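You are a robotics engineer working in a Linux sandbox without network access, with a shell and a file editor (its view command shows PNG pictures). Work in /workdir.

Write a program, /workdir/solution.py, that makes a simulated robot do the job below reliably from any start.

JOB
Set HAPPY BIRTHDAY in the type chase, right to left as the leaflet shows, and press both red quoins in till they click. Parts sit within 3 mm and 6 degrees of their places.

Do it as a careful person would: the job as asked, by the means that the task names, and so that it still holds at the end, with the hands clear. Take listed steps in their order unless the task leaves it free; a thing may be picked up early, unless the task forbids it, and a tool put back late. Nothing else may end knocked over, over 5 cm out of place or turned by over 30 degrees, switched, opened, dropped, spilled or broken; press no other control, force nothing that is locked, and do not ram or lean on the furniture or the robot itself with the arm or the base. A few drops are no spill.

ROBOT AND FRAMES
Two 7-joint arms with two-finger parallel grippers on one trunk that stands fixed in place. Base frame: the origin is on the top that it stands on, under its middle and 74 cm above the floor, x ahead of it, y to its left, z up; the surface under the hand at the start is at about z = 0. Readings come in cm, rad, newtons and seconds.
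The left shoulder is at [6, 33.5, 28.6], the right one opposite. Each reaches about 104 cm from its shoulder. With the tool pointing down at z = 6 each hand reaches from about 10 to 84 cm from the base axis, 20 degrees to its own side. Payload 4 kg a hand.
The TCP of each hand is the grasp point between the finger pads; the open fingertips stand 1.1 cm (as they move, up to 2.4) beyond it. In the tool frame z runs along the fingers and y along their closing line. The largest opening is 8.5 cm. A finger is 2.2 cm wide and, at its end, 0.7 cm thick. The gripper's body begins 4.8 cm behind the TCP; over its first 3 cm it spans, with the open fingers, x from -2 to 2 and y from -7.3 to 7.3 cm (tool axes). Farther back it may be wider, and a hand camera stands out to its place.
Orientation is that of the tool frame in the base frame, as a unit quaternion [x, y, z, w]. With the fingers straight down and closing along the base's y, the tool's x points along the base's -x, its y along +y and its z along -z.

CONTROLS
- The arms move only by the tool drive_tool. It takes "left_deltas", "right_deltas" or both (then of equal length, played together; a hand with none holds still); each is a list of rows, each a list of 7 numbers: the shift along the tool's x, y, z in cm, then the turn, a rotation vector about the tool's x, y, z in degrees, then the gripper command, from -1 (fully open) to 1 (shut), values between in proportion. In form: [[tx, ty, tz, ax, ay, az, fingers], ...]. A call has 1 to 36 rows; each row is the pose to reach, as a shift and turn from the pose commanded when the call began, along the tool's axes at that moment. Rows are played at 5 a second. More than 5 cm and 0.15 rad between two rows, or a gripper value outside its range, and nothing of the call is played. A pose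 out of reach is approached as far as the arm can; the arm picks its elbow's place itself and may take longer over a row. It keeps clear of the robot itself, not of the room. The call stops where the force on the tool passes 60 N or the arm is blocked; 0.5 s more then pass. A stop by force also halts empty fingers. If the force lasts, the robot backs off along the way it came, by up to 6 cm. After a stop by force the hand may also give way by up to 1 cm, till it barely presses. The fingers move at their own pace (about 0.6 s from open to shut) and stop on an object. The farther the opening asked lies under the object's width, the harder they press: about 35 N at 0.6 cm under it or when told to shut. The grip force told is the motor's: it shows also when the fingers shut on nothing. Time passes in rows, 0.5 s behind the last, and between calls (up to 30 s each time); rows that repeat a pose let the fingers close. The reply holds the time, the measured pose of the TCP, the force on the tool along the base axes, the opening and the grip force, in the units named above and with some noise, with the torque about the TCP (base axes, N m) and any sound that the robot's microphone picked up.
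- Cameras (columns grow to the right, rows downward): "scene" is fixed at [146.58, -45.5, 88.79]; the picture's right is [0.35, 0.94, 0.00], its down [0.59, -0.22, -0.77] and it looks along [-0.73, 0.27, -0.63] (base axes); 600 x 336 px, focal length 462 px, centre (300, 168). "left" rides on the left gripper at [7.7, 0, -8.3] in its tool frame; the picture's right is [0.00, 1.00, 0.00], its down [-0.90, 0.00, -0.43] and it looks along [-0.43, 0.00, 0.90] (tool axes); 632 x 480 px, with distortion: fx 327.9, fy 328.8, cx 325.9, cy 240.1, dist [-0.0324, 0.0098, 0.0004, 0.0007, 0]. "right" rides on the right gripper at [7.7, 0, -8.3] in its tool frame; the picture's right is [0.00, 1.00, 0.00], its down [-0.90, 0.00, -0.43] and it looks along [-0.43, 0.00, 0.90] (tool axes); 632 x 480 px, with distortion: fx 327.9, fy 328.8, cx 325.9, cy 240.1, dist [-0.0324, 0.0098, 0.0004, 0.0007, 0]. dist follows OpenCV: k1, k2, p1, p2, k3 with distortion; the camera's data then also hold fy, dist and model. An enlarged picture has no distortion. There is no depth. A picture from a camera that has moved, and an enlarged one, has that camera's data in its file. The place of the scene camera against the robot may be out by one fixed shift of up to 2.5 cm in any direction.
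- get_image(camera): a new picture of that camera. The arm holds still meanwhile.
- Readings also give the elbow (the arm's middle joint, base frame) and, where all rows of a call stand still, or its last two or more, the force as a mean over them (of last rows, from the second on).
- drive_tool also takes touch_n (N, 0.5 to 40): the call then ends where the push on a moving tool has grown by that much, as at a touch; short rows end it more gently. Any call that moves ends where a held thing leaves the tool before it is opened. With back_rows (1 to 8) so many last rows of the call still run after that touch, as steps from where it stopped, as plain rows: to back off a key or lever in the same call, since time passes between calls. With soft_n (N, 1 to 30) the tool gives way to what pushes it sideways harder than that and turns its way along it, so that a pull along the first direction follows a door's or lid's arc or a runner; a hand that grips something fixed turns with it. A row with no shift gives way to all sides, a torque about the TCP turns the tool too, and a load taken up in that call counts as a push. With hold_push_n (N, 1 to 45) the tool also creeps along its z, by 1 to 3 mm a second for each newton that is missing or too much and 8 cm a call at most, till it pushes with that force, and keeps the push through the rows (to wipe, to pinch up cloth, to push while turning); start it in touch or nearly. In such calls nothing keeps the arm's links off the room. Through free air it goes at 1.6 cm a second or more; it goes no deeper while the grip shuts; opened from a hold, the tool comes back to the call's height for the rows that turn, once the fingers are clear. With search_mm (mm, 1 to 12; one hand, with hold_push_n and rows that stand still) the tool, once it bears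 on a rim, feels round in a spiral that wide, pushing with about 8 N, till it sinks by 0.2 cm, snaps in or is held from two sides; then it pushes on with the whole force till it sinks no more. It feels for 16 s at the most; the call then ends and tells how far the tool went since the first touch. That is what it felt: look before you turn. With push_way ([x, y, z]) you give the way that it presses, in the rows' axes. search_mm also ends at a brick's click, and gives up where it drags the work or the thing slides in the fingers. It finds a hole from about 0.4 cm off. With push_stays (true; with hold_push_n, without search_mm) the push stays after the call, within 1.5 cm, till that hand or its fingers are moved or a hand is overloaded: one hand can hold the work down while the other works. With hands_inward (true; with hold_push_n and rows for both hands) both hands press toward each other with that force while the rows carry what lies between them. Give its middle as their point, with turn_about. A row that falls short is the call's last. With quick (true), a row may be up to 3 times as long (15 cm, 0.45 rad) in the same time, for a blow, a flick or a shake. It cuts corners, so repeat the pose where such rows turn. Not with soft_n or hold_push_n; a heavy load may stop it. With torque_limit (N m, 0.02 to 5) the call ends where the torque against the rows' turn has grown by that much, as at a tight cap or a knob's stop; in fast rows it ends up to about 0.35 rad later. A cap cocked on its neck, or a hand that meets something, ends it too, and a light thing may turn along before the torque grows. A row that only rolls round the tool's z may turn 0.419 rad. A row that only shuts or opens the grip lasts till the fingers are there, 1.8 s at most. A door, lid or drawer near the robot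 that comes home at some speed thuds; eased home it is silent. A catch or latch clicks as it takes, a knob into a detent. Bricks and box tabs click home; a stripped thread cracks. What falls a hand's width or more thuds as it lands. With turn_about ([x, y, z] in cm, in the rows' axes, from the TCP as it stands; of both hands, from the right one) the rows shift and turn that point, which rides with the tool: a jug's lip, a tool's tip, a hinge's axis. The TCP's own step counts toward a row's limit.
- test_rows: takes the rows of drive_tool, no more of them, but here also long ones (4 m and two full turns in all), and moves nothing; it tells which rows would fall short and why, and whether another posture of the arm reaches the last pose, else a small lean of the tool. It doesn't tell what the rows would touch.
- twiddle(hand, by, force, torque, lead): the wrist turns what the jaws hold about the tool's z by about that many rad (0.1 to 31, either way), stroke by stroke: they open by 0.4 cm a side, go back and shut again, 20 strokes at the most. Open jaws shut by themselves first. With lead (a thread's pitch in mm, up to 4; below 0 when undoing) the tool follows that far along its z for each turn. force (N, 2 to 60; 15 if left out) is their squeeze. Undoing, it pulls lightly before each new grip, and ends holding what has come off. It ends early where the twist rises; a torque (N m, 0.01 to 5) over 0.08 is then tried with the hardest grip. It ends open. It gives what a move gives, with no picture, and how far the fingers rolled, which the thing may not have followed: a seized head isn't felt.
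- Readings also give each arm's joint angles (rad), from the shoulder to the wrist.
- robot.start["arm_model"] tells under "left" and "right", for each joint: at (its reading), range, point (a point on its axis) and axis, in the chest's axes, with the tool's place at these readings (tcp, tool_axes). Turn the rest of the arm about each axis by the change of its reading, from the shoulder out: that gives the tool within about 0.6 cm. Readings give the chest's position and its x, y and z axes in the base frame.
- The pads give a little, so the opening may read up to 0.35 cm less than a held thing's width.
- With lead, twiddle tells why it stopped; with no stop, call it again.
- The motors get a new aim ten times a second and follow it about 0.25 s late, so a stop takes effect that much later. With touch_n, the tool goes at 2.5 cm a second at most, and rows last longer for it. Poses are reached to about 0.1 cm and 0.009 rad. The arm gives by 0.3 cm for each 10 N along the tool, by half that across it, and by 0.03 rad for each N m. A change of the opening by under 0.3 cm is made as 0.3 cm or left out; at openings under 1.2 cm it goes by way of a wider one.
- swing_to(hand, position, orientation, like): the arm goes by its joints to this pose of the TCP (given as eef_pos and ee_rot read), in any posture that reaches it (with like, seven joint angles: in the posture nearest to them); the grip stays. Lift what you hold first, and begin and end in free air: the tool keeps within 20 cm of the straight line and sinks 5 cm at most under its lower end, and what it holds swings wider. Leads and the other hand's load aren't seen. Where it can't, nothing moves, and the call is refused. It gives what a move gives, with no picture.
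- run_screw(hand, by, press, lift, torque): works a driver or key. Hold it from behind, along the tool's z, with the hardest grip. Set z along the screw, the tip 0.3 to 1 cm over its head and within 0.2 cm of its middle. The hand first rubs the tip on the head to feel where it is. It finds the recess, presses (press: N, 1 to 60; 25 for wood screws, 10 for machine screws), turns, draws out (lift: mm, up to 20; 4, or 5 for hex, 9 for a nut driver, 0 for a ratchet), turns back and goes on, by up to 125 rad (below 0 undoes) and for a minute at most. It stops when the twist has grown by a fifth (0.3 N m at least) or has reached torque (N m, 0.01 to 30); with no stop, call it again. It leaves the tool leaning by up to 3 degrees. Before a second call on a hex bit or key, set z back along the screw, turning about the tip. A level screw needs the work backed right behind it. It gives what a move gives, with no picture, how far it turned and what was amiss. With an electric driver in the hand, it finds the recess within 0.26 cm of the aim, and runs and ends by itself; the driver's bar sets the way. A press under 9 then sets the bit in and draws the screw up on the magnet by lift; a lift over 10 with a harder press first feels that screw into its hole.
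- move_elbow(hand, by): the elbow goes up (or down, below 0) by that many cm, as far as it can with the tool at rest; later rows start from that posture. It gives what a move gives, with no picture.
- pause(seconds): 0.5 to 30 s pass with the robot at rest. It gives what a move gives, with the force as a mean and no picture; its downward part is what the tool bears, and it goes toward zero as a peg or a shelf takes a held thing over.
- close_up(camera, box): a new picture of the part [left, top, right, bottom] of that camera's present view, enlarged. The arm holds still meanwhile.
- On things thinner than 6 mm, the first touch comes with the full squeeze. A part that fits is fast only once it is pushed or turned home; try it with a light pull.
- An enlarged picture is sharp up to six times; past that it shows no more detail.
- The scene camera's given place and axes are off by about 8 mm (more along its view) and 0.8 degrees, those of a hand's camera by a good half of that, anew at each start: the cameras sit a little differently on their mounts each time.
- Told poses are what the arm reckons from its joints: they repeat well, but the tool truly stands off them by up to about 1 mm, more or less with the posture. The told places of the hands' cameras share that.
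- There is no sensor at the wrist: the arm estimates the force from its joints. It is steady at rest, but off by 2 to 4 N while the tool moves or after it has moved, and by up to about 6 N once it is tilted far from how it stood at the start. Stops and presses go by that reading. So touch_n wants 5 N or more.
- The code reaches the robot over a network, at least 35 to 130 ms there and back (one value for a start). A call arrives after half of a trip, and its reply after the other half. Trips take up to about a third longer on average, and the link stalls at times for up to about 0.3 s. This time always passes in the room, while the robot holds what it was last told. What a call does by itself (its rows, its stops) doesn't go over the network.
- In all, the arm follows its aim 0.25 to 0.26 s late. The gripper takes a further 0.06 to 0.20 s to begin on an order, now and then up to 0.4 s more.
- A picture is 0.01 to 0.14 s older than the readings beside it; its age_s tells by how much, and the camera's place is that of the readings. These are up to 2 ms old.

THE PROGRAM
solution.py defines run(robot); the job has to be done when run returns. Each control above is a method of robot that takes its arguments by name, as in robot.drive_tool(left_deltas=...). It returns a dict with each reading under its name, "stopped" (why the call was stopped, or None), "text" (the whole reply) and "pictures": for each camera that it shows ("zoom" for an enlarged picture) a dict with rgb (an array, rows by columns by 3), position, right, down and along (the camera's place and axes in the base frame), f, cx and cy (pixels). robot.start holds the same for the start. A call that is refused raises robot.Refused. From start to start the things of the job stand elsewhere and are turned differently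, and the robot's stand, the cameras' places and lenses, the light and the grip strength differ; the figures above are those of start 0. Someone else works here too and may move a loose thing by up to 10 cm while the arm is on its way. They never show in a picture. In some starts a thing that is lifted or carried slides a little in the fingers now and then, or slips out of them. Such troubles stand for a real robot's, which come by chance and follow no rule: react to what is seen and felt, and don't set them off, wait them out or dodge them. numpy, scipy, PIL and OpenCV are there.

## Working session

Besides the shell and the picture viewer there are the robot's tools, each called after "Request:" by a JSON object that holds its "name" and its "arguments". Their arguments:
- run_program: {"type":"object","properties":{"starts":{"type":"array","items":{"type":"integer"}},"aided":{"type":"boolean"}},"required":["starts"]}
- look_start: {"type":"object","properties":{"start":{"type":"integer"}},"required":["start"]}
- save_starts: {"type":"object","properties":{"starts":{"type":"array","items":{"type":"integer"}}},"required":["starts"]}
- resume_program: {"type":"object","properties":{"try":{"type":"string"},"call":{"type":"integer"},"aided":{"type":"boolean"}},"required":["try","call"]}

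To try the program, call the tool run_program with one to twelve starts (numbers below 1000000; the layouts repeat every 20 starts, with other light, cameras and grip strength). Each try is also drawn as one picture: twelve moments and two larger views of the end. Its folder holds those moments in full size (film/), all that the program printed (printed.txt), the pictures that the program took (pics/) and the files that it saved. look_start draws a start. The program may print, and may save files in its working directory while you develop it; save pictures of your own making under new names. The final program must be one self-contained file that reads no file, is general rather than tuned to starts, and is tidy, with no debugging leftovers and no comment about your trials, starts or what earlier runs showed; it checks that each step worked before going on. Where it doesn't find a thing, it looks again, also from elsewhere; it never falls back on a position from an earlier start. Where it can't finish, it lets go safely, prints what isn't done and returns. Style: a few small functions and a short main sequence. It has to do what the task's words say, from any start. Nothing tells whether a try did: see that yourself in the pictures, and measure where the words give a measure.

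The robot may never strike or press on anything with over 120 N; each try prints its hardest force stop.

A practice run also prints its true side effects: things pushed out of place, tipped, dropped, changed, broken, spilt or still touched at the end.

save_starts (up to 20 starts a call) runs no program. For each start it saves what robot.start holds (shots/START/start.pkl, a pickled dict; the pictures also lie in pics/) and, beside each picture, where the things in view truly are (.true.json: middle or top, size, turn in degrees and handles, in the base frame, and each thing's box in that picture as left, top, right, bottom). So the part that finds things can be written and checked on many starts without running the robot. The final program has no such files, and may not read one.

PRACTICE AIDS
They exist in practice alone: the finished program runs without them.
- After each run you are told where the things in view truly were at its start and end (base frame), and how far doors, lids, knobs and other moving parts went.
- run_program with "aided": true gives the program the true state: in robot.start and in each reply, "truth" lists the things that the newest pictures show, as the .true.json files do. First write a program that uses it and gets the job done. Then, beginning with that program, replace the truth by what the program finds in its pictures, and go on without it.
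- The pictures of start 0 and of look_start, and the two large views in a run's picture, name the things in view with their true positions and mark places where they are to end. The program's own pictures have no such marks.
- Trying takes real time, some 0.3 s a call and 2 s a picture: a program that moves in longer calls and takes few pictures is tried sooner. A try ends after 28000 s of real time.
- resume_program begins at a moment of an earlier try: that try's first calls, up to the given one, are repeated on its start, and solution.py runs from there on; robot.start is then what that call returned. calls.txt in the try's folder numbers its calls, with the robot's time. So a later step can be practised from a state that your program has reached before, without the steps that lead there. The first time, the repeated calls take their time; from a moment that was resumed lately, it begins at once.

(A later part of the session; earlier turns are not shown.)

```bash
cd /workdir && cat src/d_arm.py src/e_move.py
```

```text
# ---------------------------------------------------------------- the arms

WIDE_OPEN, EMPTY_GAP, FINGERTIP = 8.52, 0.6, 2.4
LINK_BALLS, LINK_BULGES = 10, np.repeat([2.5, 1.0], 5)
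CAMERA_AT, CAMERA_AIM = np.array([7.7, 0, -8.3]), np.array([-0.26, 0, 0.966])
HALF_TURN = Rot.from_rotvec([0, 0, np.pi])


def tool_turn(yaw, lean=0.0):
    """Fingers down and the camera looking along yaw; lean tips the fingers toward the camera's side."""
    return Rot.from_euler("ZY", [yaw, np.pi + lean])


def yaw_of(turn):
    x, y, _ = turn.apply([0, 1, 0])
    return np.arctan2(-x, y)


class Arm:
    """One arm with its readings, the pose last commanded, and its camera."""

    def __init__(self, robot, side):
        self.robot, self.side = robot, side
        model = robot.start["arm_model"][side]
        points, axes = np.array([*model["point"], model["tcp"]]), np.array(model["axis"])
        links = np.diff(points[1::2], axis=0)
        self.lengths = np.linalg.norm(links, axis=1)
        self.shoulder = robot.start["chest position"] + np.r_[points[0, :2], points[1, 2]]
        self.signs = np.ones(7)
        self.signs[::2] = np.sign([axes[0, 2], *(axes[2::2] * links).sum(1)])
        self.limits = np.array(model["range"]) + [0.1, -0.1]
        self.limits[3, 0] = 0.35
        self.mount, self.sideways, self.parked = np.zeros(6), 0.0, False
        self.opening, self.load, self.clicked = WIDE_OPEN, None, False
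        self.note(robot.start)
        self.aim, self.turn = self.position, self.measured_turn

    def note(self, reply):
        self.position, self.force, self.joints, self.gap = (
            np.array(reply[f"{self.side}_{key}"]) for key in ("eef_pos", "contact_force", "joint angles", "finger_gap"))
        self.measured_turn = Rot.from_quat(reply[f"{self.side}_ee_rot"])
        sounds = [line for line in reply["text"].splitlines() if "heard" in line]
        self.clicked |= any("snap" in line or "click" in line for line in sounds)

    def check(self, reply, touch=None):
        if self.load and (self.gap < EMPTY_GAP or "left the tool" in reply["text"]):
            self.load = None
            raise Trouble("the part slipped out of the fingers")
        if "leant on" in reply["text"] or reply["stopped"] and not touch:
            raise Trouble(f"the {self.side} arm met something")

    def rows(self, position, turn, step):
        shift, twist = self.turn.inv().apply(position - self.aim), (self.turn.inv() * turn).as_rotvec()
        count = int(np.clip(max(np.linalg.norm(shift) / step, np.linalg.norm(twist) / 0.1) + 1, 1, 36))
        last, fingers = np.r_[shift, np.degrees(twist)], 1 - 2 * self.opening / WIDE_OPEN
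        return {f"{self.side}_deltas": [[*(last * (row + 1) / count).tolist(), fingers] for row in range(count)]}

    def drive(self, position, turn=None, step=2.0, touch=None):
        """Go in a straight line; true if a touch of that many newtons ended it."""
        turn = self.turn if turn is None else turn
        reply = self.robot.drive_tool(**self.rows(position, turn, step), **({"touch_n": touch} if touch else {}))
        self.note(reply)
        way = position - self.aim
        done = np.clip((self.position - self.aim) @ way / (way @ way + 1e-9), 0, 1) if reply["stopped"] else 1
        self.aim, self.turn = self.aim + done * way, turn
        self.check(reply, touch)
        return bool(reply["stopped"])

    def can_drive(self, position, turn):
        return "fall short" not in self.robot.test_rows(**self.rows(position, turn, 2.0))["text"]

    def open_to(self, opening):
        self.load = None
        if abs(opening - self.opening) > 0.05:
            self.opening = float(opening)
            self.drive(self.aim)

    def swing(self, joints):
        """Go by the joints to a posture; false if the robot refuses."""
        points, turns = self.skeleton(joints)
        try:
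            reply = self.robot.swing_to(hand=self.side, position=points[-1, 0].tolist(),
                                        orientation=turns[0].as_quat().tolist(), like=joints.tolist())
        except self.robot.Refused:
            return False
        self.note(reply)
        self.parked = False
        self.aim, self.turn = (self.position, self.measured_turn) if reply["stopped"] else (points[-1, 0], turns[0])
        self.check(reply)
        return True

    def look(self):
        return View(self.robot.get_image(camera=self.side)["pictures"][self.side], self.mount)

    def close_up(self, view, spot):
        size = np.array(view.colours.shape[1::-1])
        half = size / 2 * max(view.scale(spot) / 30, 1 / 6)
        middle = np.clip(view.pixels(spot, HEIGHT / 2), half, size - half)
        reply = self.robot.close_up(camera=self.side, box=np.r_[middle - half, middle + half].clip(0).tolist())
        return View(reply["pictures"]["zoom"], self.mount, view.white)

    def skeleton(self, joints):
        """Shoulder, elbow, wrist and TCP, and the tool's turn, for one or more postures."""
        angles = np.atleast_2d(joints) * self.signs
        upper = Rot.from_euler("ZY", angles[:, :2])
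        fore = upper * Rot.from_euler("ZY", angles[:, 2:4])
        hand = fore * Rot.from_euler("ZYZ", angles[:, 4:])
        links = [link.apply(UP * length) for link, length in zip((upper, fore, hand), self.lengths)]
        return self.shoulder + np.cumsum([0 * links[0], *links], 0), hand * HALF_TURN

    def posture(self, position, turn):
        """The joint angles that reach a pose with the elbow upright, clear of any wall beside it; or None."""
        upper, fore, hand = self.lengths
        x, y, z = position - turn.apply(UP * hand) - self.shoulder
        bend = np.arccos(np.clip((x * x + y * y + z * z - upper ** 2 - fore ** 2) / (2 * upper * fore), -1, 1))
        heading = np.arctan2(y, x)
        pitch = np.arctan2(np.hypot(x, y), z) - np.arctan2(fore * np.sin(bend), upper + fore * np.cos(bend))
        wrist = (Rot.from_euler("ZY", [heading, pitch + bend]).inv() * turn * HALF_TURN).as_euler("ZYZ")
        if abs(wrist[0]) > np.pi / 2:
            wrist = wrist * [1, -1, 1] + [np.pi, 0, np.pi]
        joints = wrap(np.r_[heading, pitch, 0, bend, wrist] * self.signs)
        fits = (joints > self.limits[:, 0]).all() and (joints < self.limits[:, 1]).all()
        return joints if fits and abs(heading) < 1.75 else None

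    def balls(self, joints, opening, loaded=False):
        """Centres and radii of balls that fill the hand and the arm in one or more postures."""
        finger = itertools.product(np.linspace(-0.8, 0.8, 5), (-1, 1), (2.0, 1.5, 1.0, 0.4, -0.3, -1.0))
        hand = [(x, side * (opening / 2 + 0.35), z, 0.38) for x, side, z in finger]
        hand += [(0, side * (opening / 2 + y), z, 1.6) for side in (-1, 1) for y, z in ((0.9, -2.8), (1.9, -5.5))]
        hand += [(8, y, -9.3, 2.2) for y in (-3.2, 0, 3.2)] + [(0, 0, z, 4.8) for z in range(-10, -31, -5)]
        hand = np.array(hand + [(0, 0, 2.1, 1.5)] * loaded)
        points, turns = self.skeleton(joints)
        centres = points[-1][:, None] + hand[:, :3] @ turns.as_matrix().transpose(0, 2, 1)
        links = [a + (b - a) * part for a, b in zip(points, points[1:3]) for part in np.linspace(0.2, 1, LINK_BALLS // 2)]
        return np.concatenate([centres, np.stack(links, 1)], 1), np.r_[hand[:, 3], [5.5] * LINK_BALLS]


# ---------------------------------------------------------------- what is known of the table

def box(pose, z, half, tilt=0.0):
    return np.r_[pose[:2], z], Rot.from_euler("ZX", [pose[2], tilt]).as_matrix(), np.array(half)


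def box_distance(points, centre, axes, half):
    past = np.abs((points - centre) @ axes) - half
    return np.linalg.norm(past.clip(0), axis=-1) + past.max(-1).clip(None, 0)


class Scene:
    """The arms, the things on the table and how far the job has got."""

    def __init__(self, robot):
        self.arms = [Arm(robot, "right"), Arm(robot, "left")]
        self.chase = self.leaflet = self.table = None
        self.parts, self.tried, self.visited = [], [], []
        self.lines = [[] for _ in LINES]
        self.doubts_quoins = False

    def in_line(self, index, x, dy=0.0):
        return np.r_[to_world(self.chase, np.array([x, LINES[index].y + dy])), self.chase[2]]

    def set_parts(self):
        return [Part(name, self.in_line(index, x), SLOT_FLOOR)
                for index, line in enumerate(LINES) for name, x in zip(line.names, self.lines[index])]

    def ends(self):
        """How far along the chase the free part of each slot reaches."""
        return [xs[-1] - WIDTHS[line.names[len(xs) - 1]] / 2 if xs else line.length / 2
                for line, xs in zip(LINES, self.lines)]

    def next_part(self):
        """The line that is being set, the name of its next part, and where along the chase that is to stand."""
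        index = next(index for index, line in enumerate(LINES) if len(self.lines[index]) < len(line.names))
        name = LINES[index].names[len(self.lines[index])]
        return index, name, self.ends()[index] - WIDTHS[name] / 2

    def visits(self, spot):
        return sum(apart(spot, earlier) < 2.5 for earlier in self.visited)

    def at(self, spot):
        """The known parts that may be the thing seen at a spot."""
        return [part for part in self.parts if apart(part.pose, spot) < (1.8 if part.name else 3.0)]

    def inside(self, points):
        """How far points lie within the table's edges."""
        seen = MAP[self.table]
        low, high = np.minimum(seen.min(0), [-8, -41]), np.maximum(seen.max(0), [70, 41])
        return np.minimum(points[..., :2] - low, high - points[..., :2]).min(-1)

    def room(self, centres, radii):
        """How far balls keep from the leaflet and from the table's edges, where walls may stand."""
        if self.leaflet is None:
            return (centres[..., 2] - radii)[:, :-LINK_BALLS].min() - LEAFLET_TOP
        run = LEAFLET_TOP * np.tan(LEAFLET_LEAN)
        middle = to_world(self.leaflet, np.array([0, run / 2 - LEAFLET_HALF[1] + 1]))
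        board = box(np.r_[middle, self.leaflet[2]], LEAFLET_TOP / 2 - 0.5,
                    (LEAFLET_HALF[0] + 1.5, 2.0, np.hypot(run, LEAFLET_TOP) / 2), -LEAFLET_LEAN)
        from_board = box_distance(centres, *board)
        from_board[..., -LINK_BALLS:] -= LINK_BULGES
        return (np.minimum(self.inside(centres), from_board) - radii).min()

    def clearance(self, centres, radii, but=None):
        """How far balls keep from the table's top, the chase and the parts, leaving out one part."""
        boxes = [box(self.chase, 0, (*CHASE_HALF, CHASE_TOP))]
        boxes += [box(part.pose, part.base, (*part.half, HEIGHT + RELIEF)) for part in self.parts + self.set_parts()
                  if part is not but and apart(part.pose, centres[0, 0]) < 25]
        return (np.min([box_distance(centres, *thing) for thing in boxes] + [centres[..., 2]], 0) - radii).min()



# ---------------------------------------------------------------- getting about

def raised(joints, by, aside=0.0):
    """The posture with the shoulder pitched back and turned aside."""
    return joints + [aside, -by, 0, 0, 0, by if abs(joints[4]) < 0.3 and joints[5] + by < 1.95 else 0, 0]


def way_is_free(scene, arm, postures):
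    path = np.concatenate([np.linspace(a, b, 16) for a, b in zip(postures, postures[1:])])
    centres, radii = arm.balls(path, arm.gap, bool(arm.load))
    lowest = (centres[..., 2] - radii).min(1)
    room = min(0.5, scene.room(centres[:1], radii) - 0.1, scene.room(centres[-1:], radii) - 0.1)
    return lowest.min() > min(3.7, lowest[0] - 0.1, lowest[-1] - 0.1) and scene.room(centres, radii) > room


def swing_round(scene, arm, goal):
    """Swing to a posture by the lowest way that is free; false if there is none."""
    start = arm.joints
    ways = [[]] + [[raised((start + goal) / 2, by, aside)] for by in (0.04, 0.1, 0.2) for aside in (0, -0.25, 0.25)]
    ways += [[raised(start, by), raised(goal, by)] for by in (0.06, 0.12, 0.2, 0.3, 0.42, 0.55)]
    for way in ways:
        if way_is_free(scene, arm, [start, *way, goal]):
            return all(arm.swing(joints) for joints in [*way, goal])
    return False


def park(scene, arm):
    side = np.sign(arm.shoulder[1])
    aside = arm.posture(np.array([38, 28 * side, 44]), tool_turn(0.4 * side))
    if not arm.parked and not swing_round(scene, arm, aside):
        raise Trouble(f"the {arm.side} arm found no way out of the work")
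    arm.parked = True


def travel(scene, arm, goal):
    """Make this the working arm and swing it to a posture; false if there is no way."""
    for other in scene.arms:
        if other is not arm:
            park(scene, other)
    scene.arm = arm
    return swing_round(scene, arm, goal)


def effort(scene, arm, joints, spot):
    """What it costs to bring an arm to a posture at a spot."""
    across = max(0, -spot[1] * np.sign(arm.shoulder[1]) - 15)
    return np.abs(joints - arm.joints).max() / 3 + (arm is not scene.arm) + apart(spot, arm.shoulder) / 40 + across / 8


def aim_camera(scene, spot, distance, arms=None, yaws=np.radians(range(0, 360, 30)), leans=(0.26, 0, 0.6, -0.3, 0.9)):
    """Bring a hand's camera to look at a spot of the table, the first leans preferred; false if none gets there."""
    choices = []
    for arm, yaw, (rank, lean) in itertools.product(arms or scene.arms, yaws, enumerate(leans)):
        turn = tool_turn(yaw, lean)
        joints = arm.posture(at_height(spot[:2], 1.0) - turn.apply(CAMERA_AT + distance * CAMERA_AIM), turn)
        if joints is not None:
            balls = arm.balls(joints, WIDE_OPEN)
            if min(scene.clearance(*balls), scene.room(*balls)) > 2:
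                choices.append((effort(scene, arm, joints, spot) + rank * 0.6, arm, joints))
    choices.sort(key=lambda choice: choice[0])
    if not any(travel(scene, arm, joints) for _, arm, joints in choices[:20]):
        return False
    scene.arm.open_to(WIDE_OPEN)
    return True


# ---------------------------------------------------------------- looking

FAIR_READING, SURE_READING = 0.2, 0.1


def survey(scene):
    """Find the chase, the table and the leaflet with both hands, from above anything that may stand there."""
    views = []
    for arm in scene.arms:
        views.append(View(arm.robot.start["pictures"][arm.side], arm.mount))
        arm.drive(np.r_[arm.aim[:2], max(arm.aim[2], LEAFLET_TOP + 7)])
    for count, (x, y, lean) in enumerate(((33, 20, 0.5), (55, 20, 0.0), (46, 14, 0.25), (46, 28, 0.25))):
        for arm in scene.arms:
            side = np.sign(arm.shoulder[1])
            joints = arm.posture(np.array([x, y * side, LEAFLET_TOP + 7]), tool_turn(0.1 * side, lean))
            if joints is not None and swing_round(scene, arm, joints):
                views.append(arm.look())
        scene.chase = find_chase(views) if count else None
        if scene.chase is not None:
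            table = map_layers(views, 0.0)[0]
            pieces, _ = ndimage.label(ndimage.binary_opening(table, iterations=2))
            scene.table = pieces == np.bincount(pieces[pieces > 0]).argmax()
            scene.leaflet = find_leaflet(table, scene.chase)
            for view in views:
                scene.parts += [Part(None, np.r_[spot, 0]) for spot in loose_spots(scene, view) if not scene.at(spot)]
            return
    raise Trouble("the chase wasn't found")


def calibrate(scene, arm):
    """Find how the camera sits on its mount, from views of the chase from either end."""
    views = []
    for distance in (18, 22):
        for way, ahead in itertools.product(scene.chase[2] + np.array([0, np.pi]), (-5, 4)):
            spot = to_world(np.r_[scene.chase[:2], way], np.array([ahead, 0]))
            if aim_camera(scene, spot, distance, [arm], way + np.array([0, -0.3, 0.3]), (0, 0.3)):
                views.append(arm.look())
        values = fit_chase(views, scene.chase, scene.ends(), arm.mount) if len(views) > 2 else None
        if values is not None:
            scene.chase, arm.mount = values[:3], values[3:]
            return
    raise Trouble("the chase's edges weren't seen")


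def measure_chase(scene, view):
    """Correct the chase's pose by a view of it; false if its edges don't show."""
    pose = fit_chase([view], scene.chase, scene.ends())
    if pose is not None:
        scene.chase = pose
    return pose is not None


def seen_in_slot(view, part):
    """The pose in which the view shows a part that should stand in a slot; None if it isn't there."""
    if part.name == QUOIN:
        return part.pose if is_red(view, part.pose, SLOT_FLOOR + HEIGHT) else None
    seen = fit_block(view, part.name, part.pose, SLOT_FLOOR, top_only=True)
    return seen.pose if seen.misfit < 0.4 and apart(seen.pose, part.pose) < 0.4 else None


def on_table(scene, spot):
    return scene.inside(spot) > 2.5 and outside(to_local(scene.leaflet, spot[:2]), LEAFLET_HALF) > -1


def loose_spots(scene, view):
    return [spot for spot in warm_spots(view)
            if on_table(scene, spot) and outside(to_local(scene.chase, spot), CHASE_HALF) > -0.5]


def read_spot(arm, view, spot, close_ups):
    """Read the thing at a spot from an enlarged picture, taking one if none shows it yet."""
    close_up = next((picture for picture in close_ups if picture.shows(spot, HEIGHT / 2, margin=3.5)), None)
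    if close_up is None:
        close_up = arm.close_up(view, spot)
        close_ups.append(close_up)
    part = read_block(close_up, spot)
    return part if part.misfit < FAIR_READING else Part(None, np.r_[spot, 0])


def is_sure(part):
    return part.name is not None and part.misfit < SURE_READING


def observe(scene, view, focus, far=False):
    """Update the list of loose parts, reading those near the focus and, with far, all that aren't read for sure."""
    close_ups, fresh = [], []
    scene.parts = [part for part in scene.parts if not shows_bare_table(view, part)]
    for spot in sorted(loose_spots(scene, view), key=lambda spot: apart(spot, focus)):
        if any(apart(spot, part.pose) < 1.5 for part in fresh):
            continue
        known = scene.at(spot)
        named = next((part for part in known if part.name), None)
        wanted = apart(spot, focus) < 6 or far and not any(map(is_sure, known))
        seen = read_spot(scene.arm, view, spot, close_ups) if wanted else Part(None, np.r_[spot, 0])
        if named and named.name == seen.name in SYMMETRIC:
            seen.pose[2] += np.pi * (abs(wrap(seen.pose[2] - named.pose[2])) > QUARTER)
        elif seen.name == QUOIN and scene.doubts_quoins:
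            seen.name = None
        if seen.name or not named:
            scene.parts = [part for part in scene.parts if part not in known]
            fresh.append(seen)
    scene.parts += fresh
    return fresh


def covers(thing, part):
    return outside(to_local(part.pose, thing.pose[:2]), part.half) < 0.2


def look_down(scene, spot):
    """Look down on a spot and read what stands about it; a thing that lies there and can't be read, or None.

    The letter set last no longer counts as set if it doesn't show in its place and nothing lies on it.
    """
    scene.visited.append(spot)
    if not aim_camera(scene, spot, 26):
        return None
    view, in_chase, unseen = scene.arm.look(), scene.set_parts(), []
    scene.parts = [part for part in scene.parts if is_sure(part) or apart(part.pose, spot) > 3]
    observe(scene, view, spot, far=True)
    if outside(to_local(scene.chase, spot[:2]), CHASE_HALF) < 0 and measure_chase(scene, view):
        in_chase = scene.set_parts()
        unseen = [part for part in in_chase if apart(part.pose, spot) < 9 and seen_in_slot(view, part) is None]
    known = [part for part in in_chase + scene.parts if part.name and part not in unseen]
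    strays = [stray for stray in unknown_things(view, scene.chase, spot, known) if on_table(scene, stray.pose)]
    for stray in strays:
        scene.parts = [part for part in scene.parts if part.name or apart(part.pose, stray.pose) > 2.5]
    scene.parts += strays
    for last in set(unseen) & set(in_chase[-1:]):
        if last.name != QUOIN and (scene.visits(last.pose) > 5 or not any(covers(stray, last) for stray in strays)):
            scene.lines[scene.next_part()[0]].pop()
    return next((stray for stray in strays if apart(stray.pose, spot) < 3), None)
```

```bash
cd /workdir && cat src/z_debug.py build.sh dev/drop.py dev/lg; cp -r src old/src_025; dev/lg 025_start125 all | sed -n '1,400p' | grep -n "" | sed -n '200,330p' | cut -c1-220
```

```text
# ======================================================== DEBUG HARNESS (not in the final program)
import time as _time, pickle as _pickle, traceback as _tb
np.set_printoptions(precision=2, suppress=True, linewidth=200)
_S = {"n": 0, "clock": 0, "t0": _time.time(), "truth": [], "f": None, "lowers": 0}
def _log(*a, show=False):
    if _S["f"] is None: _S["f"] = open("log.txt", "w")
    line = f"[{_S['n']:4d} {_S['clock']:6.1f} {_time.time()-_S['t0']:5.0f}] " + " ".join(str(x).replace('np.float64', '') for x in a)
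    _S["f"].write(line + "\n"); _S["f"].flush()
    if show: print(line[:200])
class _Cap(Exception): pass
class _Robot:
    def __init__(s, r): s.r = r; s.start = r.start; s.Refused = r.Refused
    def __getattr__(s, k):
        def call(**kw):
            _S["n"] += 1
            if _time.time() - _S["t0"] > _S.get("cap", 1500) or _S["n"] > 3000: raise _Cap()
            try: rep = getattr(s.r, k)(**kw)
            except s.r.Refused as e: _log("  REFUSED", k, kw.get("hand"), np.array(kw.get("position", 0)), str(e)[:200]); raise
            _S["clock"] = rep.get("clock", _S["clock"])
            if rep.get("truth") and k == "get_image":
                _S["truth"] = rep["truth"]
                for t in _things():
                    if "leaf" in t["name"] or " e block" in t["name"] or " n block" in t["name"] or "chase" in t["name"]:
                        old = _S.setdefault(t["name"], t["centre"])
                        if apart(old, t["centre"]) > 0.15: _log("MOVED", t["name"], old, t["centre"], show=True); _S[t["name"]] = t["centre"]
            ex = [l[:220] for l in rep["text"].split("\n") if not l.startswith(("left", "right", "chest", "clock", "hardest")) and "changed by as much" not in l and "every row is in reach" not in l]
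            if ex and k not in ("get_image", "close_up"): _log("  TEXT", k, ex)
            return rep
        return call
def _short(x):
    if isinstance(x, Part): return f"{x.name}{np.r_[x.pose[:2], np.degrees(wrap(x.pose[2]))]}b{x.base}m{x.misfit:.2f}"
    if isinstance(x, Arm): return x.side
    if isinstance(x, Grasp): return f"G({x.arm.side} tw{np.degrees(x.twist):.0f} ln{np.degrees(x.lean):.0f} sh{x.shift:.2f} pl{x.play} {'direct' if x.direct else 'fetch'})"
    if isinstance(x, (Scene, View)): return ""
    if isinstance(x, (tuple, list)): return "(" + " ".join(map(_short, x[:20])) + ")"
    if isinstance(x, float): return f"{x:.2f}"
    return str(x)
def _trace(name, after=None, args=True):
    if name not in globals(): return
    f = globals()[name]
    def g(*a, **k):
        if args: _log(">", name, *map(_short, a))
        r = f(*a, **k)
        if after: _log("<", name, _short(r), after(*a))
        return r
    globals()[name] = g
_drive, _swing = Arm.drive, Arm.swing
def _d(s, position, turn=None, step=2.0, touch=None):
    try:
        r = "?"; r = _drive(s, position, turn, step, touch); return r
    finally: _log("    drive", s.side[0], position, "at", s.position - position, "F", s.force, "gap", s.gap, "TOUCH" if r is True else "", f"t{touch}" if touch else "")
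def _s(s, joints):
    try: return _swing(s, joints)
    finally: _log("    swing", s.side[0], s.aim, "err", s.position - s.aim, "q", s.joints, "gap", s.gap, "F", s.force)
Arm.drive, Arm.swing = _d, _s
def _things():
    t = _S["truth"]; return t["things"] if isinstance(t, dict) else t
def _near(p, r):
    return [(t["name"].replace("wooden letter ", ""), t["centre"], t["yaw"], t["tilt"]) for t in _things() if apart(t["centre"], p) < r]
def _held(sc):
    arm = sc.arm
    if not _S["truth"] or not arm.load: return ""
    g, p = arm.load
    t = [t for t in _things() if t["centre"][2] > 4.5 and "leaf" not in t["name"]]
    if not t: return "HELD? none"
    d = np.array(t[0]["centre"]) - arm.position
    d = np.r_[to_local(np.r_[0, 0, yaw_of(arm.turn)], d[:2]) + [g.shift, 0], d[2] + 2.39 + .13 * (p.name == QUOIN)]
    return f"HELD {p.name} off {d} yaw {t[0]['yaw']} tilt {t[0]['tilt']}"
_trace("survey", lambda sc: f"chase {sc.chase} leaflet {sc.leaflet} table {MAP[sc.table].min(0)} {MAP[sc.table].max(0)} " + " ".join(str(p.pose[:2]) for p in sc.parts))
_trace("calibrate", lambda sc, arm: f"{sc.chase} {arm.mount[:3]} {np.degrees(arm.mount[3:])}")
_trace("measure_chase", lambda sc, v: f"{sc.chase[:2]} {np.degrees(sc.chase[2]):.2f} {_held(sc)}", False)
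_trace("hover_over", lambda *a: "", False)
_trace("lower_into_slot", lambda sc, g, i, x, *a: f"asked {x:.2f} sideways {g.arm.sideways:.2f}", False)
_trace("set_part", lambda sc, *a: f"ends {np.array(sc.ends())}")
for _n in ("put_down", "press_quoin", "bring", "aim_camera", "seek", "pick_up_stray", "take", "leave"): _trace(_n)
_trace("read_block", lambda *a: "", False)
def _side(view, part, twist):
    out, wide = np.roll(part.half, round(twist / QUARTER))
    across, z = np.meshgrid(np.linspace(-0.6, 0.6, 25) * wide, np.linspace(0.4, 1.4, 21))
    xy = to_world(part.pose + [0, 0, twist], np.stack([np.full_like(across, out - 0.1), across], -1))
    r, g, b = ndimage.gaussian_filter(view.sample(xy, z), (0, 1, 1))
    return f"tw {np.degrees(twist):.0f} 2r-b {np.percentile(2 * r - b, 10):.2f} r-b {np.percentile(r - b, 10):.2f} ratio {np.percentile(r, 10) / np.percentile(r, 90):.2f}"
_trace("darkest_on_side", _side, False)
_qa = quoin_attitude
def quoin_attitude(views, pose):
    r = _qa(views, pose); _log("ATTITUDE", len(views), r.apply(UP), _near(pose, 3) if _S["truth"] else ""); return r
_trace("look_down", lambda sc, spot: " ".join(_short(p) + str(2 * p.half) for p in sc.parts if not is_sure(p)) + f" TRUE {_near(spot, 4) if _S['truth'] else ''}", False)
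_fit = fit_block
def fit_block(*a, **k):
    r = _fit(*a, **k)
    if k.get("top_only"): _log("  verify", _short(r), r.pose - a[2])
    return r
def _trouble(s, *a):
    Exception.__init__(s, *a)
    sc = _S.get("scene"); _log("TROUBLE", *a, sc.arm.position if sc else "", show="purpose" not in str(a))
    if sc:
        robots = [arm.robot for arm in sc.arms]
        for arm in sc.arms: arm.robot = None
        state = dict(sc.__dict__, arms=[dict(arm.__dict__, load=None) for arm in sc.arms], arm=sc.arms.index(sc.arm), parts=[p.__dict__ for p in sc.parts])
        _pickle.dump(state, open(f"state{_S['n']}.pkl", "wb"))
        for arm, r in zip(sc.arms, robots): arm.robot = r
    if sc and _S["truth"] and "slip" in str(a):
        sc.arm.robot.pause(seconds=1.0); sc.arm.robot.get_image(camera="scene"); _log("  TRUTH", [t for t in _near(sc.arm.position, 99) if t[3] > 3 or 2.1 < t[1][2] < 9 or apart(t[1], sc.arm.position) < 5])
Trouble.__init__ = _trouble
_init = Scene.__init__
def _i(s, robot): _init(s, robot); _S["scene"] = s
Scene.__init__ = _i
_run = run
def run(robot):
    try: _run(_Robot(robot))
    except _Cap: _log("CAP", show=True)
    except Exception: _log(_tb.format_exc()); raise
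    _log("END", [len(l) for l in _S["scene"].lines], show=True)
#!/bin/bash
# build.sh [final]
cd /workdir
cat src/[a-y]_*.py > dev/sol.py
if [ "$1" = final ]; then cp dev/sol.py solution.py; else cat dev/sol.py src/z_debug.py $1 > solution.py; fi
python3 -m py_compile solution.py && wc -l solution.py

# ---- practice only: drop parts on purpose
_set_part, _dropped, _P = set_part, set(), 0.45
_S["cap"] = 2400
def set_part(scene, grasp):
    arm = grasp.arm
    if "rng" not in _S: _S["rng"] = np.random.default_rng(int(abs(arm.robot.start["left_eef_pos"][0] * 1000)) + 7)
    rng, key = _S["rng"], tuple(map(len, scene.lines))
    if key in _dropped or (_dropped.add(key) or rng.random() > (0.9 if scene.next_part()[1] in (QUOIN, "I") else _P)): return _set_part(scene, grasp)
    index, name, x = scene.next_part()
    travel(scene, arm, hover_posture(grasp, scene.in_line(index, x), SLOT_FLOOR))
    u = rng.random()
    if u < 0.35: xy = arm.aim[:2] + rng.normal(0, 0.6, 2)
    elif u < 0.7: xy = to_world(scene.chase, rng.uniform(-1, 1, 2) * CHASE_HALF)
    else: xy = to_world(scene.chase, rng.uniform(-1, 1, 2) * (CHASE_HALF + 4))
    v = rng.normal(0, 0.8, 2) * (u > 0.2)
    turn = arm.turn * Rot.from_rotvec(rng.normal(0, 1, 3) * [0.1, 0.2, 0.25] * (u > 0.2))
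    if not arm.can_drive(np.r_[xy - 3 * v, 9.1], turn): return _set_part(scene, grasp)
    arm.drive(np.r_[xy - 3 * v, 9.1], turn)
    s = arm.turn.inv().apply(np.r_[v, 0])
    rows = [[*(s * k).tolist(), 0, 0, 0, 1 if k < 2 else -0.1] for k in range(1, 7)]
    arm.note(arm.robot.drive_tool(**{arm.side + "_deltas": rows}))
    arm.aim, arm.opening, arm.load = arm.position, 4.7, None
    _log("DROP", name, "at", to_local(scene.chase, xy))
    raise Trouble("the part slipped out of the fingers (on purpose)")
#!/bin/bash
# lg RUN [all]: filtered log
f=$(ls /workdir/runs/$1*/log.txt /workdir/runs/$1*/*/log.txt 2>/dev/null | head -1)
if [ -n "$2" ]; then cut -c1-220 $f; else grep -v "  drive \|  swing \|read_block" $f | cut -c1-220; fi
200:[ 164  274.1   200]     drive l [31.77 -3.24  3.85] at [0.03 0.03 0.48] F [-0.7  0.5  0.9] gap 2.39 TOUCH t7
201:[ 164  274.1   200] < lower_into_slot -1.46 asked -1.46 sideways 0.07
202:[ 165  274.9   201]     drive l [31.8  -3.21  4.48] at [-0.01  0.   -0.07] F [-1.  -0.7  0.2] gap 2.39  
203:[ 166  278.1   203]     drive l [31.8  -5.24  4.48] at [ 0.    1.27 -0.04] F [-0.6  1.2  0.2] gap 2.39 TOUCH t6
204:[ 167  279.4   204]     drive l [31.8  -3.97  4.48] at [ 0.01 -0.05 -0.03] F [-0.5  1.   0.6] gap 3.4  
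205:[ 168  280.6   205]     drive l [31.8  -3.97  9.28] at [ 0.02 -0.08  0.01] F [-1.2 -1.4 -0.3] gap 3.4  
206:[ 169  280.6   206]   verify P[ 31.7   -4.35 -90.23]b0.8m0.10 [-0.01  0.02 -0.  ]
207:[ 169  280.6   206] < set_part None ends [-1.6   8.08]
208:[ 169  280.6   206] > bring  Y
209:[ 170  282.9   207]     swing l [35.83  8.66  8.35] err [0.02 0.08 0.05] q [ 0.68  0.51  0.01  2.03 -0.02  0.6   0.21] gap 3.4 F [-1.8 -0.8 -1.3]
210:[ 171  283.9   207]     drive l [35.83  8.66  8.35] at [0.04 0.05 0.04] F [-2.   0.4  0.5] gap 4.61  
211:[ 171  283.9   207] < hover_over (G(left tw180 ln0 sh0.28 pl1.1 direct) Y[ 36.01   8.45 -49.82]b0.0m0.03) 
212:[ 173  283.9   209] < read_block Y[ 36.02   8.47 -49.84]b0.0m0.02 
213:[ 174  283.9   209] > take  G(left tw180 ln0 sh0.28 pl1.1 direct) Y[ 36.02   8.47 -49.84]b0.0m0.02
214:[ 175  285.8   210]     drive l [35.83  8.66  8.35] at [0.04 0.04 0.05] F [-2.   0.4  0.5] gap 3.49  
215:[ 176  286.8   210]     drive l [35.85  8.68  5.55] at [-0.02  0.    0.03] F [-1.4  0.4  0.1] gap 3.49  
216:[ 177  288.7   211]     drive l [35.85  8.68  3.55] at [ 0.01  0.   -0.01] F [-1.2 -0.4 -1.1] gap 3.49  t7
217:[ 178  289.9   212]     drive l [35.85  8.68  3.55] at [ 0.03 -0.01 -0.01] F [-1.2 -0.3 -1. ] gap 2.39  
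218:[ 179  291.1   213]     drive l [35.85  8.68  8.35] at [-0.01  0.02  0.05] F [-3.   0.2 -0.6] gap 2.39  
219:[ 179  291.1   213] > set_part  G(left tw180 ln0 sh0.28 pl1.1 direct)
220:[ 180  293.3   215]     swing l [31.71 -2.28  9.15] err [ 0.01 -0.05 -0.01] q [ 0.93  0.58 -0.01  1.85  0.01  0.71  0.63] gap 2.39 F [-1.1 -0.8 -0.2]
221:[ 181  293.3   215] < measure_chase True [28.91 -5.09] 269.95 HELD Y off [0.   0.02 0.05] yaw -90.0 tilt 0
222:[ 182  294.5   216]     drive l [31.78 -1.54  6.05] at [ 0.01 -0.01 -0.01] F [-1.1  0.1 -0.2] gap 2.39  
223:[ 183  295.3   217]     drive l [31.77 -1.53  5.85] at [0.02 0.02 0.05] F [-0.4  0.4 -0.4] gap 2.39  
224:[ 184  297.9   219]     drive l [31.77 -1.53  3.85] at [ 0.   -0.02  0.5 ] F [-0.8  0.7  2. ] gap 2.39 TOUCH t7
225:[ 184  297.9   219] < lower_into_slot -3.28 asked -3.28 sideways 0.06
226:[ 185  298.7   220]     drive l [31.77 -1.55  4.5 ] at [ 0.    0.03 -0.07] F [-0.7  0.1  1. ] gap 2.39  
227:[ 186  301.7   222]     drive l [31.77 -3.54  4.5 ] at [-0.01  1.32  0.02] F [-1.3  2.4  0.1] gap 2.39 TOUCH t6
228:[ 187  302.9   223]     drive l [31.77 -2.22  4.5 ] at [-0.01 -0.05  0.03] F [-1.9  1.5 -0.4] gap 3.4  
229:[ 188  304.2   224]     drive l [31.77 -2.22  9.3 ] at [-0.03 -0.09 -0.02] F [-0.6 -0.2 -0.8] gap 3.4  
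230:[ 189  304.2   225]   verify Y[ 31.69  -2.52 -90.24]b0.8m0.06 [-0.02 -0.   -0.  ]
231:[ 189  304.2   225] < set_part None ends [-3.55  8.08]
232:[ 189  304.2   225] > bring  quoin
233:[ 190  311.3   228]     swing l [38. 28. 44.] err [-0.02  0.05 -0.01] q [0.17 0.03 0.02 1.41 0.   1.71 2.59] gap 3.4 F [-1.1 -0.7 -0.2]
234:[ 191  319.9   232]     swing r [ 28.23 -28.64   8.18] err [-0.   -0.   -0.03] q [ 0.15  0.43  0.03  2.29 -0.08  0.68 -0.08] gap 8.53 F [-0.4  0.3  0.8]
235:[ 192  321.2   233]     drive r [ 28.23 -28.64   8.18] at [-0.   -0.   -0.03] F [-0.4  0.2  0.7] gap 4.52  
236:[ 192  321.2   233] < hover_over (G(right tw180 ln-15 sh0.00 pl1.2 fetch) quoin[ 27.81 -28.62  -1.75]b0.0m0.00) 
237:[ 194  321.2   235] < read_block quoin[ 27.85 -28.69  -1.85]b0.0m0.01 
238:[ 195  321.2   235] > take  G(right tw180 ln-15 sh0.00 pl1.2 fetch) quoin[ 27.85 -28.69  -1.85]b0.0m0.01
239:[ 196  322.8   235]     drive r [ 28.23 -28.64   8.18] at [-0.   -0.   -0.03] F [-0.3  0.1  0.8] gap 3.51  
240:[ 197  323.9   236]     drive r [ 28.26 -28.7    5.38] at [ 0.01  0.   -0.04] F [-1.2 -0.2  0.6] gap 3.51  
241:[ 198  325.7   237]     drive r [ 28.26 -28.7    3.38] at [-0.03 -0.04 -0.03] F [-1.4  0.9  2.3] gap 3.51  t7
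242:[ 199  326.9   238]     drive r [ 28.26 -28.7    3.38] at [-0.03 -0.04 -0.01] F [-0.7  0.4  2. ] gap 2.39  
243:[ 200  328.2   239]     drive r [ 28.26 -28.7    8.18] at [0.04 0.01 0.  ] F [-1.7  0.7  0.2] gap 2.39  
244:[ 200  328.2   239] > put_down 
245:[ 201  330.0   241]     swing r [ 39.92 -28.01   8.18] err [ 0.02  0.   -0.06] q [ 0.12  0.6   0.01  1.91 -0.05  0.9  -0.1 ] gap 2.39 F [-1.2 -0.4  1.1]
246:[ 202  330.8   242]     drive r [ 39.92 -28.01   6.38] at [0.01 0.02 0.04] F [ 0.6 -0.2  1. ] gap 2.39  
247:[ 203  333.1   244]     drive r [ 39.92 -28.01   3.28] at [-0.03 -0.02  0.08] F [-1.  0.  4.] gap 2.39  t6
248:[ 204  334.3   245]     drive r [ 39.92 -28.01   3.28] at [-0.05 -0.01 -0.04] F [-1.1  1.   2.1] gap 3.79  
249:[ 205  335.6   245]     drive r [ 39.92 -28.01   8.18] at [-0.02 -0.03 -0.02] F [-0.9 -0.1 -0.6] gap 3.79  
250:[ 205  335.6   245] > bring  quoin
251:[ 206  337.5   246]     swing r [ 39.25 -27.99   8.35] err [-0.04 -0.03  0.03] q [ 0.17  0.44  0.03  2.18 -0.02  0.53 -0.15] gap 3.79 F [-0.6 -0.7  0.3]
252:[ 207  338.5   247]     drive r [ 39.25 -27.99   8.35] at [-0.01 -0.01  0.01] F [-0.7 -0.7  0.3] gap 4.61  
253:[ 207  338.5   247] < hover_over (G(right tw180 ln0 sh0.25 pl1.1 direct) quoin[ 39.5  -28.    -1.85]b0.0m1.00) 
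254:[ 209  338.5   249] < read_block quoin[ 39.49 -28.    -1.81]b0.0m0.01 
255:[ 210  338.5   249] > take  G(right tw180 ln0 sh0.25 pl1.1 direct) quoin[ 39.49 -28.    -1.81]b0.0m0.01
256:[ 211  340.2   250]     drive r [ 39.25 -27.99   8.35] at [-0.01 -0.01  0.01] F [-0.7 -0.7  0.2] gap 3.49  
257:[ 212  341.2   250]     drive r [ 39.24 -27.99   5.55] at [ 0.03  0.01 -0.03] F [-0.1 -0.9  2.2] gap 3.49  
258:[ 213  343.1   251]     drive r [ 39.24 -27.99   3.55] at [-0.05  0.02  0.01] F [ 0.1 -0.2  0.4] gap 3.49  t7
259:[ 214  344.1   254]     drive r [ 39.24 -27.99   3.55] at [-0.04  0.02  0.03] F [ 0.1 -0.1  1.1] gap 2.39  
260:[ 215  345.3   255]     drive r [ 39.24 -27.99   8.35] at [-0.02 -0.01  0.08] F [-0.7  0.5  0.8] gap 2.39  
261:[ 215  345.3   255] > set_part  G(right tw180 ln0 sh0.25 pl1.1 direct)
262:[ 216  352.7   262]     swing r [31.71 -0.29  9.15] err [ 0.04 -0.01 -0.02] q [ 0.94  0.55  0.05  1.92 -0.04  0.68 -2.43] gap 2.39 F [ 0.9 -0.5  1.5]
263:[ 217  352.7   263] < measure_chase True [29.09 -5.11] 269.73 HELD quoin off [ 0.15 -0.05 -0.01] yaw 90.0 tilt 0
264:[ 218  353.9   264]     drive r [31.91 -0.28  7.05] at [-0.02 -0.03 -0.01] F [0.4 0.6 1.1] gap 2.39  
265:[ 219  354.8   264]     drive r [31.93 -0.26  6.85] at [-0.01 -0.04  0.04] F [ 0.  -0.2  1.2] gap 2.39  
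266:[ 220  357.5   267]     drive r [31.93 -0.26  3.85] at [-0.05 -0.02  1.31] F [-0.3 -0.4  1. ] gap 2.39 TOUCH t7
267:[ 221  358.3   267]     drive r [31.93 -0.26  7.05] at [-0.01  0.02  0.04] F [-0.3  0.5 -0.1] gap 2.39  
268:[ 222  359.2   268]     drive r [32.01 -0.28  7.05] at [0.03 0.03 0.03] F [-0.1  0.   0.9] gap 2.39  
269:[ 223  360.1   269]     drive r [31.98 -0.32  6.85] at [-0.03  0.01  0.  ] F [0.7 0.5 1. ] gap 2.39  
270:[ 224  362.7   271]     drive r [31.98 -0.32  3.85] at [-0.05 -0.    1.38] F [-0.2  0.6  1.7] gap 2.39 TOUCH t7
271:[ 225  363.6   272]     drive r [31.98 -0.32  7.05] at [0.03 0.03 0.05] F [-0.5 -0.3  0.1] gap 2.39  
272:[ 226  364.4   273]     drive r [31.81 -0.28  7.05] at [-0.05  0.01 -0.02] F [-0.7  0.2  0.6] gap 2.39  
273:[ 227  365.2   273]     drive r [31.86 -0.3   6.85] at [ 0.02  0.02 -0.03] F [-0.1 -0.1  1.4] gap 2.39  
274:[ 228  367.9   276]     drive r [31.86 -0.3   3.85] at [-0.01  0.02  1.26] F [-0.1 -0.6  1.3] gap 2.39 TOUCH t7
275:[ 229  368.7   276]     drive r [31.86 -0.3   7.05] at [-0.01  0.02  0.06] F [-0.6 -0.2  0.3] gap 2.39  
276:[ 230  369.6   277]     drive r [31.91 -0.13  7.05] at [-0.04  0.    0.  ] F [-0.9 -0.7  0.1] gap 2.39  
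277:[ 231  370.4   278]     drive r [31.95 -0.14  6.85] at [ 0.02 -0.05 -0.05] F [-0.7  0.4  0.4] gap 2.39  
278:[ 232  373.0   280]     drive r [31.95 -0.14  3.85] at [-0.02 -0.02  1.34] F [-1.4 -0.9  0.9] gap 2.39 TOUCH t7
279:[ 233  373.9   281]     drive r [31.95 -0.14  7.05] at [0.01 0.03 0.08] F [-0.6 -0.4  0.1] gap 2.39  
280:[ 234  374.7   282]     drive r [31.91 -0.43  7.05] at [-0.04 -0.07  0.02] F [-0.9  0.6  1.2] gap 2.39  
281:[ 235  375.5   282]     drive r [31.94 -0.37  6.85] at [-0.03  0.02 -0.03] F [-0.4  0.   2.1] gap 2.39  
282:[ 236  378.4   285]     drive r [31.94 -0.37  3.85] at [-0.14  0.09  1.17] F [-1.8 -0.1  2.3] gap 2.39 TOUCH t7
283:[ 237  379.4   286]     drive r [31.94 -0.37  7.05] at [-0.    0.04  0.1 ] F [-0.1 -0.8  1. ] gap 2.39  
284:[ 238  380.2   286]     drive r [32.01 -0.13  7.05] at [-0.03  0.03  0.05] F [-0.4 -0.6  0.5] gap 2.39  
285:[ 239  381.2   287]     drive r [32.04 -0.17  6.85] at [-0.05  0.03  0.03] F [ 0.1 -0.2  0.2] gap 2.39  
286:[ 240  383.9   289]     drive r [32.04 -0.17  3.85] at [-0.14  0.01  1.32] F [-1.1 -0.1  2. ] gap 2.39 TOUCH t7
287:[ 241  384.7   290]     drive r [32.04 -0.17  7.05] at [-0.03  0.05  0.01] F [0.4 0.  0.1] gap 2.39  
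288:[ 242  385.6   291]     drive r [31.81 -0.13  7.05] at [ 0.   -0.03  0.01] F [ 0.5 -1.   0.2] gap 2.39  
289:[ 243  386.4   291]     drive r [31.81 -0.11  6.85] at [0.06 0.03 0.  ] F [0.3 0.  1.2] gap 2.39  
290:[ 244  389.0   293]     drive r [31.81 -0.11  3.85] at [-0.04 -0.05  1.34] F [-0.6  0.   1.5] gap 2.39 TOUCH t7
291:[ 245  389.9   294]     drive r [31.81 -0.11  7.05] at [-0.03  0.05  0.07] F [0.8 0.6 1. ] gap 2.39  
292:[ 246  390.7   295]     drive r [32.01 -0.43  7.05] at [0.04 0.   0.03] F [-0.6  0.4  0.3] gap 2.39  
293:[ 247  391.5   295]     drive r [31.96 -0.44  6.85] at [ 0.02 -0.02 -0.02] F [-0.5  0.5  1.4] gap 2.39  
294:[ 248  394.2   298]     drive r [31.96 -0.44  3.85] at [-0.12  0.05  1.27] F [-1.3 -0.9  2.3] gap 2.39 TOUCH t7
295:[ 249  395.1   299]     drive r [31.96 -0.44  7.05] at [-0.02 -0.02  0.03] F [-0.2 -0.1  0.2] gap 2.39  
296:[ 250  395.9   300]     drive r [31.81 -0.43  7.05] at [-0.05 -0.03 -0.01] F [ 0.3 -0.7  0.5] gap 2.39  
297:[ 251  396.8   301]     drive r [31.85 -0.41  6.85] at [ 0.02 -0.03 -0.04] F [-0.7 -0.4  2.1] gap 2.39  
298:[ 252  399.5   303]     drive r [31.85 -0.41  3.85] at [-0.07  0.06  1.15] F [-1.4  0.  -0.3] gap 2.39 TOUCH t7
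299:[ 253  400.5   304]     drive r [31.85 -0.41  7.05] at [ 0.06 -0.01  0.1 ] F [-0.9 -0.1  0.4] gap 2.39  
300:[ 254  401.3   305]     drive r [31.91  0.02  7.05] at [-0.04  0.02  0.03] F [-0.5 -1.1  0.8] gap 2.39  
301:[ 255  402.2   306]     drive r [31.95 -0.01  6.85] at [0.03 0.02 0.1 ] F [-0.8 -0.1  0.7] gap 2.39  
302:[ 256  404.7   308]     drive r [31.95 -0.01  3.85] at [-0.06 -0.    1.45] F [-0.1 -0.4  1.9] gap 2.39 TOUCH t7
303:[ 257  405.6   308]     drive r [31.95 -0.01  7.05] at [0.05 0.04 0.09] F [-0.4 -0.2  0.2] gap 2.39  
304:[ 258  406.4   309]     drive r [31.91 -0.58  7.05] at [-0.05 -0.02  0.02] F [ 0.  -0.2  1.2] gap 2.39  
305:[ 259  407.2   310]     drive r [31.95 -0.57  6.85] at [ 0.01 -0.02  0.  ] F [-0.7 -0.5  0.1] gap 2.39  
306:[ 260  409.1   312]     drive r [31.95 -0.57  3.85] at [0.06 0.08 2.36] F [-0.2  1.4  0.3] gap 2.39 TOUCH t7
307:[ 261  409.9   313]     drive r [31.95 -0.57  7.05] at [ 0.01 -0.02  0.05] F [-0.4  0.6 -1. ] gap 2.39  
308:[ 262  410.7   314]     drive r [32.01  0.02  7.05] at [-0.03  0.   -0.02] F [ 0.5 -0.9 -0.1] gap 2.39  
309:[ 263  411.6   314]     drive r [32.04  0.01  6.85] at [-0.02  0.03  0.03] F [-0.3 -0.3  0.6] gap 2.39  
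310:[ 264  414.1   316]     drive r [32.04  0.01  3.85] at [-0.05 -0.04  1.41] F [ 0.3 -0.5  1.1] gap 2.39 TOUCH t7
311:[ 265  414.9   317]     drive r [32.04  0.01  7.05] at [-0.01  0.02  0.09] F [-1.3  0.1  1.5] gap 2.39  
312:[ 266  415.7   318]     drive r [31.81  0.02  7.05] at [-0.04 -0.01  0.06] F [0.1 0.3 1.7] gap 2.39  
313:[ 267  416.6   319]     drive r [31.85  0.02  6.85] at [-0.07  0.01  0.01] F [0.2 0.7 1. ] gap 2.39  
314:[ 268  419.1   321]     drive r [31.85  0.02  3.85] at [-0.01 -0.02  1.45] F [0.  0.  1.8] gap 2.39 TOUCH t7
315:[ 269  419.9   321]     drive r [31.85  0.02  7.05] at [ 0.01 -0.02  0.05] F [-0.2 -0.4  0.1] gap 2.39  
316:[ 270  420.7   322]     drive r [32.01 -0.58  7.05] at [-0.07  0.01  0.05] F [-0.9  0.2 -0.1] gap 2.39  
317:[ 271  421.6   323]     drive r [32.07 -0.6   6.85] at [ 0.01 -0.05  0.  ] F [ 0.2 -0.1  1. ] gap 2.39  
318:[ 272  423.0   324]     drive r [32.07 -0.6   3.85] at [0.01 0.03 2.79] F [-0.3  0.4  0. ] gap 2.39 TOUCH t7
319:[ 273  423.9   325]     drive r [32.07 -0.6   7.05] at [0.02 0.07 0.02] F [-0.3 -0.5 -0.4] gap 2.39  
320:[ 274  424.7   325]     drive r [31.81 -0.58  7.05] at [0.01 0.02 0.07] F [0.  0.3 1. ] gap 2.39  
321:[ 275  425.5   326]     drive r [31.79 -0.61  6.85] at [0.01 0.02 0.  ] F [-0.6  0.1  0.6] gap 2.39  
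322:[ 276  427.2   327]     drive r [31.79 -0.61  3.85] at [-0.    0.06  2.5 ] F [-0.5  0.1  1.4] gap 2.39 TOUCH t7
323:[ 277  428.0   328]     drive r [31.79 -0.61  7.05] at [-0.02  0.05  0.07] F [ 0.  -0.5 -0.8] gap 2.39  
324:[ 277  428.0   328] TROUBLE the part didn't go into the slot [31.77 -0.56  7.12]
325:[ 278  429.1   329]     drive r [31.79 -0.61  9.2 ] at [-0.04  0.01  0.  ] F [-1.6 -0.2 -0.1] gap 2.39  
326:[ 278  429.1   329] > put_down 
327:[ 279  430.9   330]     swing r [42.    4.75  8.35] err [-0.01  0.    0.  ] q [ 0.83  0.73  0.03  1.54 -0.03  0.86 -2.36] gap 2.39 F [-1.2  0.4 -0.2]
328:[ 280  431.7   331]     drive r [42.    4.75  6.55] at [-0.   -0.01  0.03] F [ 0.  -0.2  0.8] gap 2.39  
329:[ 281  434.0   333]     drive r [42.    4.75  3.45] at [0.01 0.03 0.12] F [-0.3  0.5  4. ] gap 2.39  t6
330:[ 282  435.2   334]     drive r [42.    4.75  3.45] at [ 0.02  0.01 -0.01] F [0.7 0.  1.7] gap 3.79  
```

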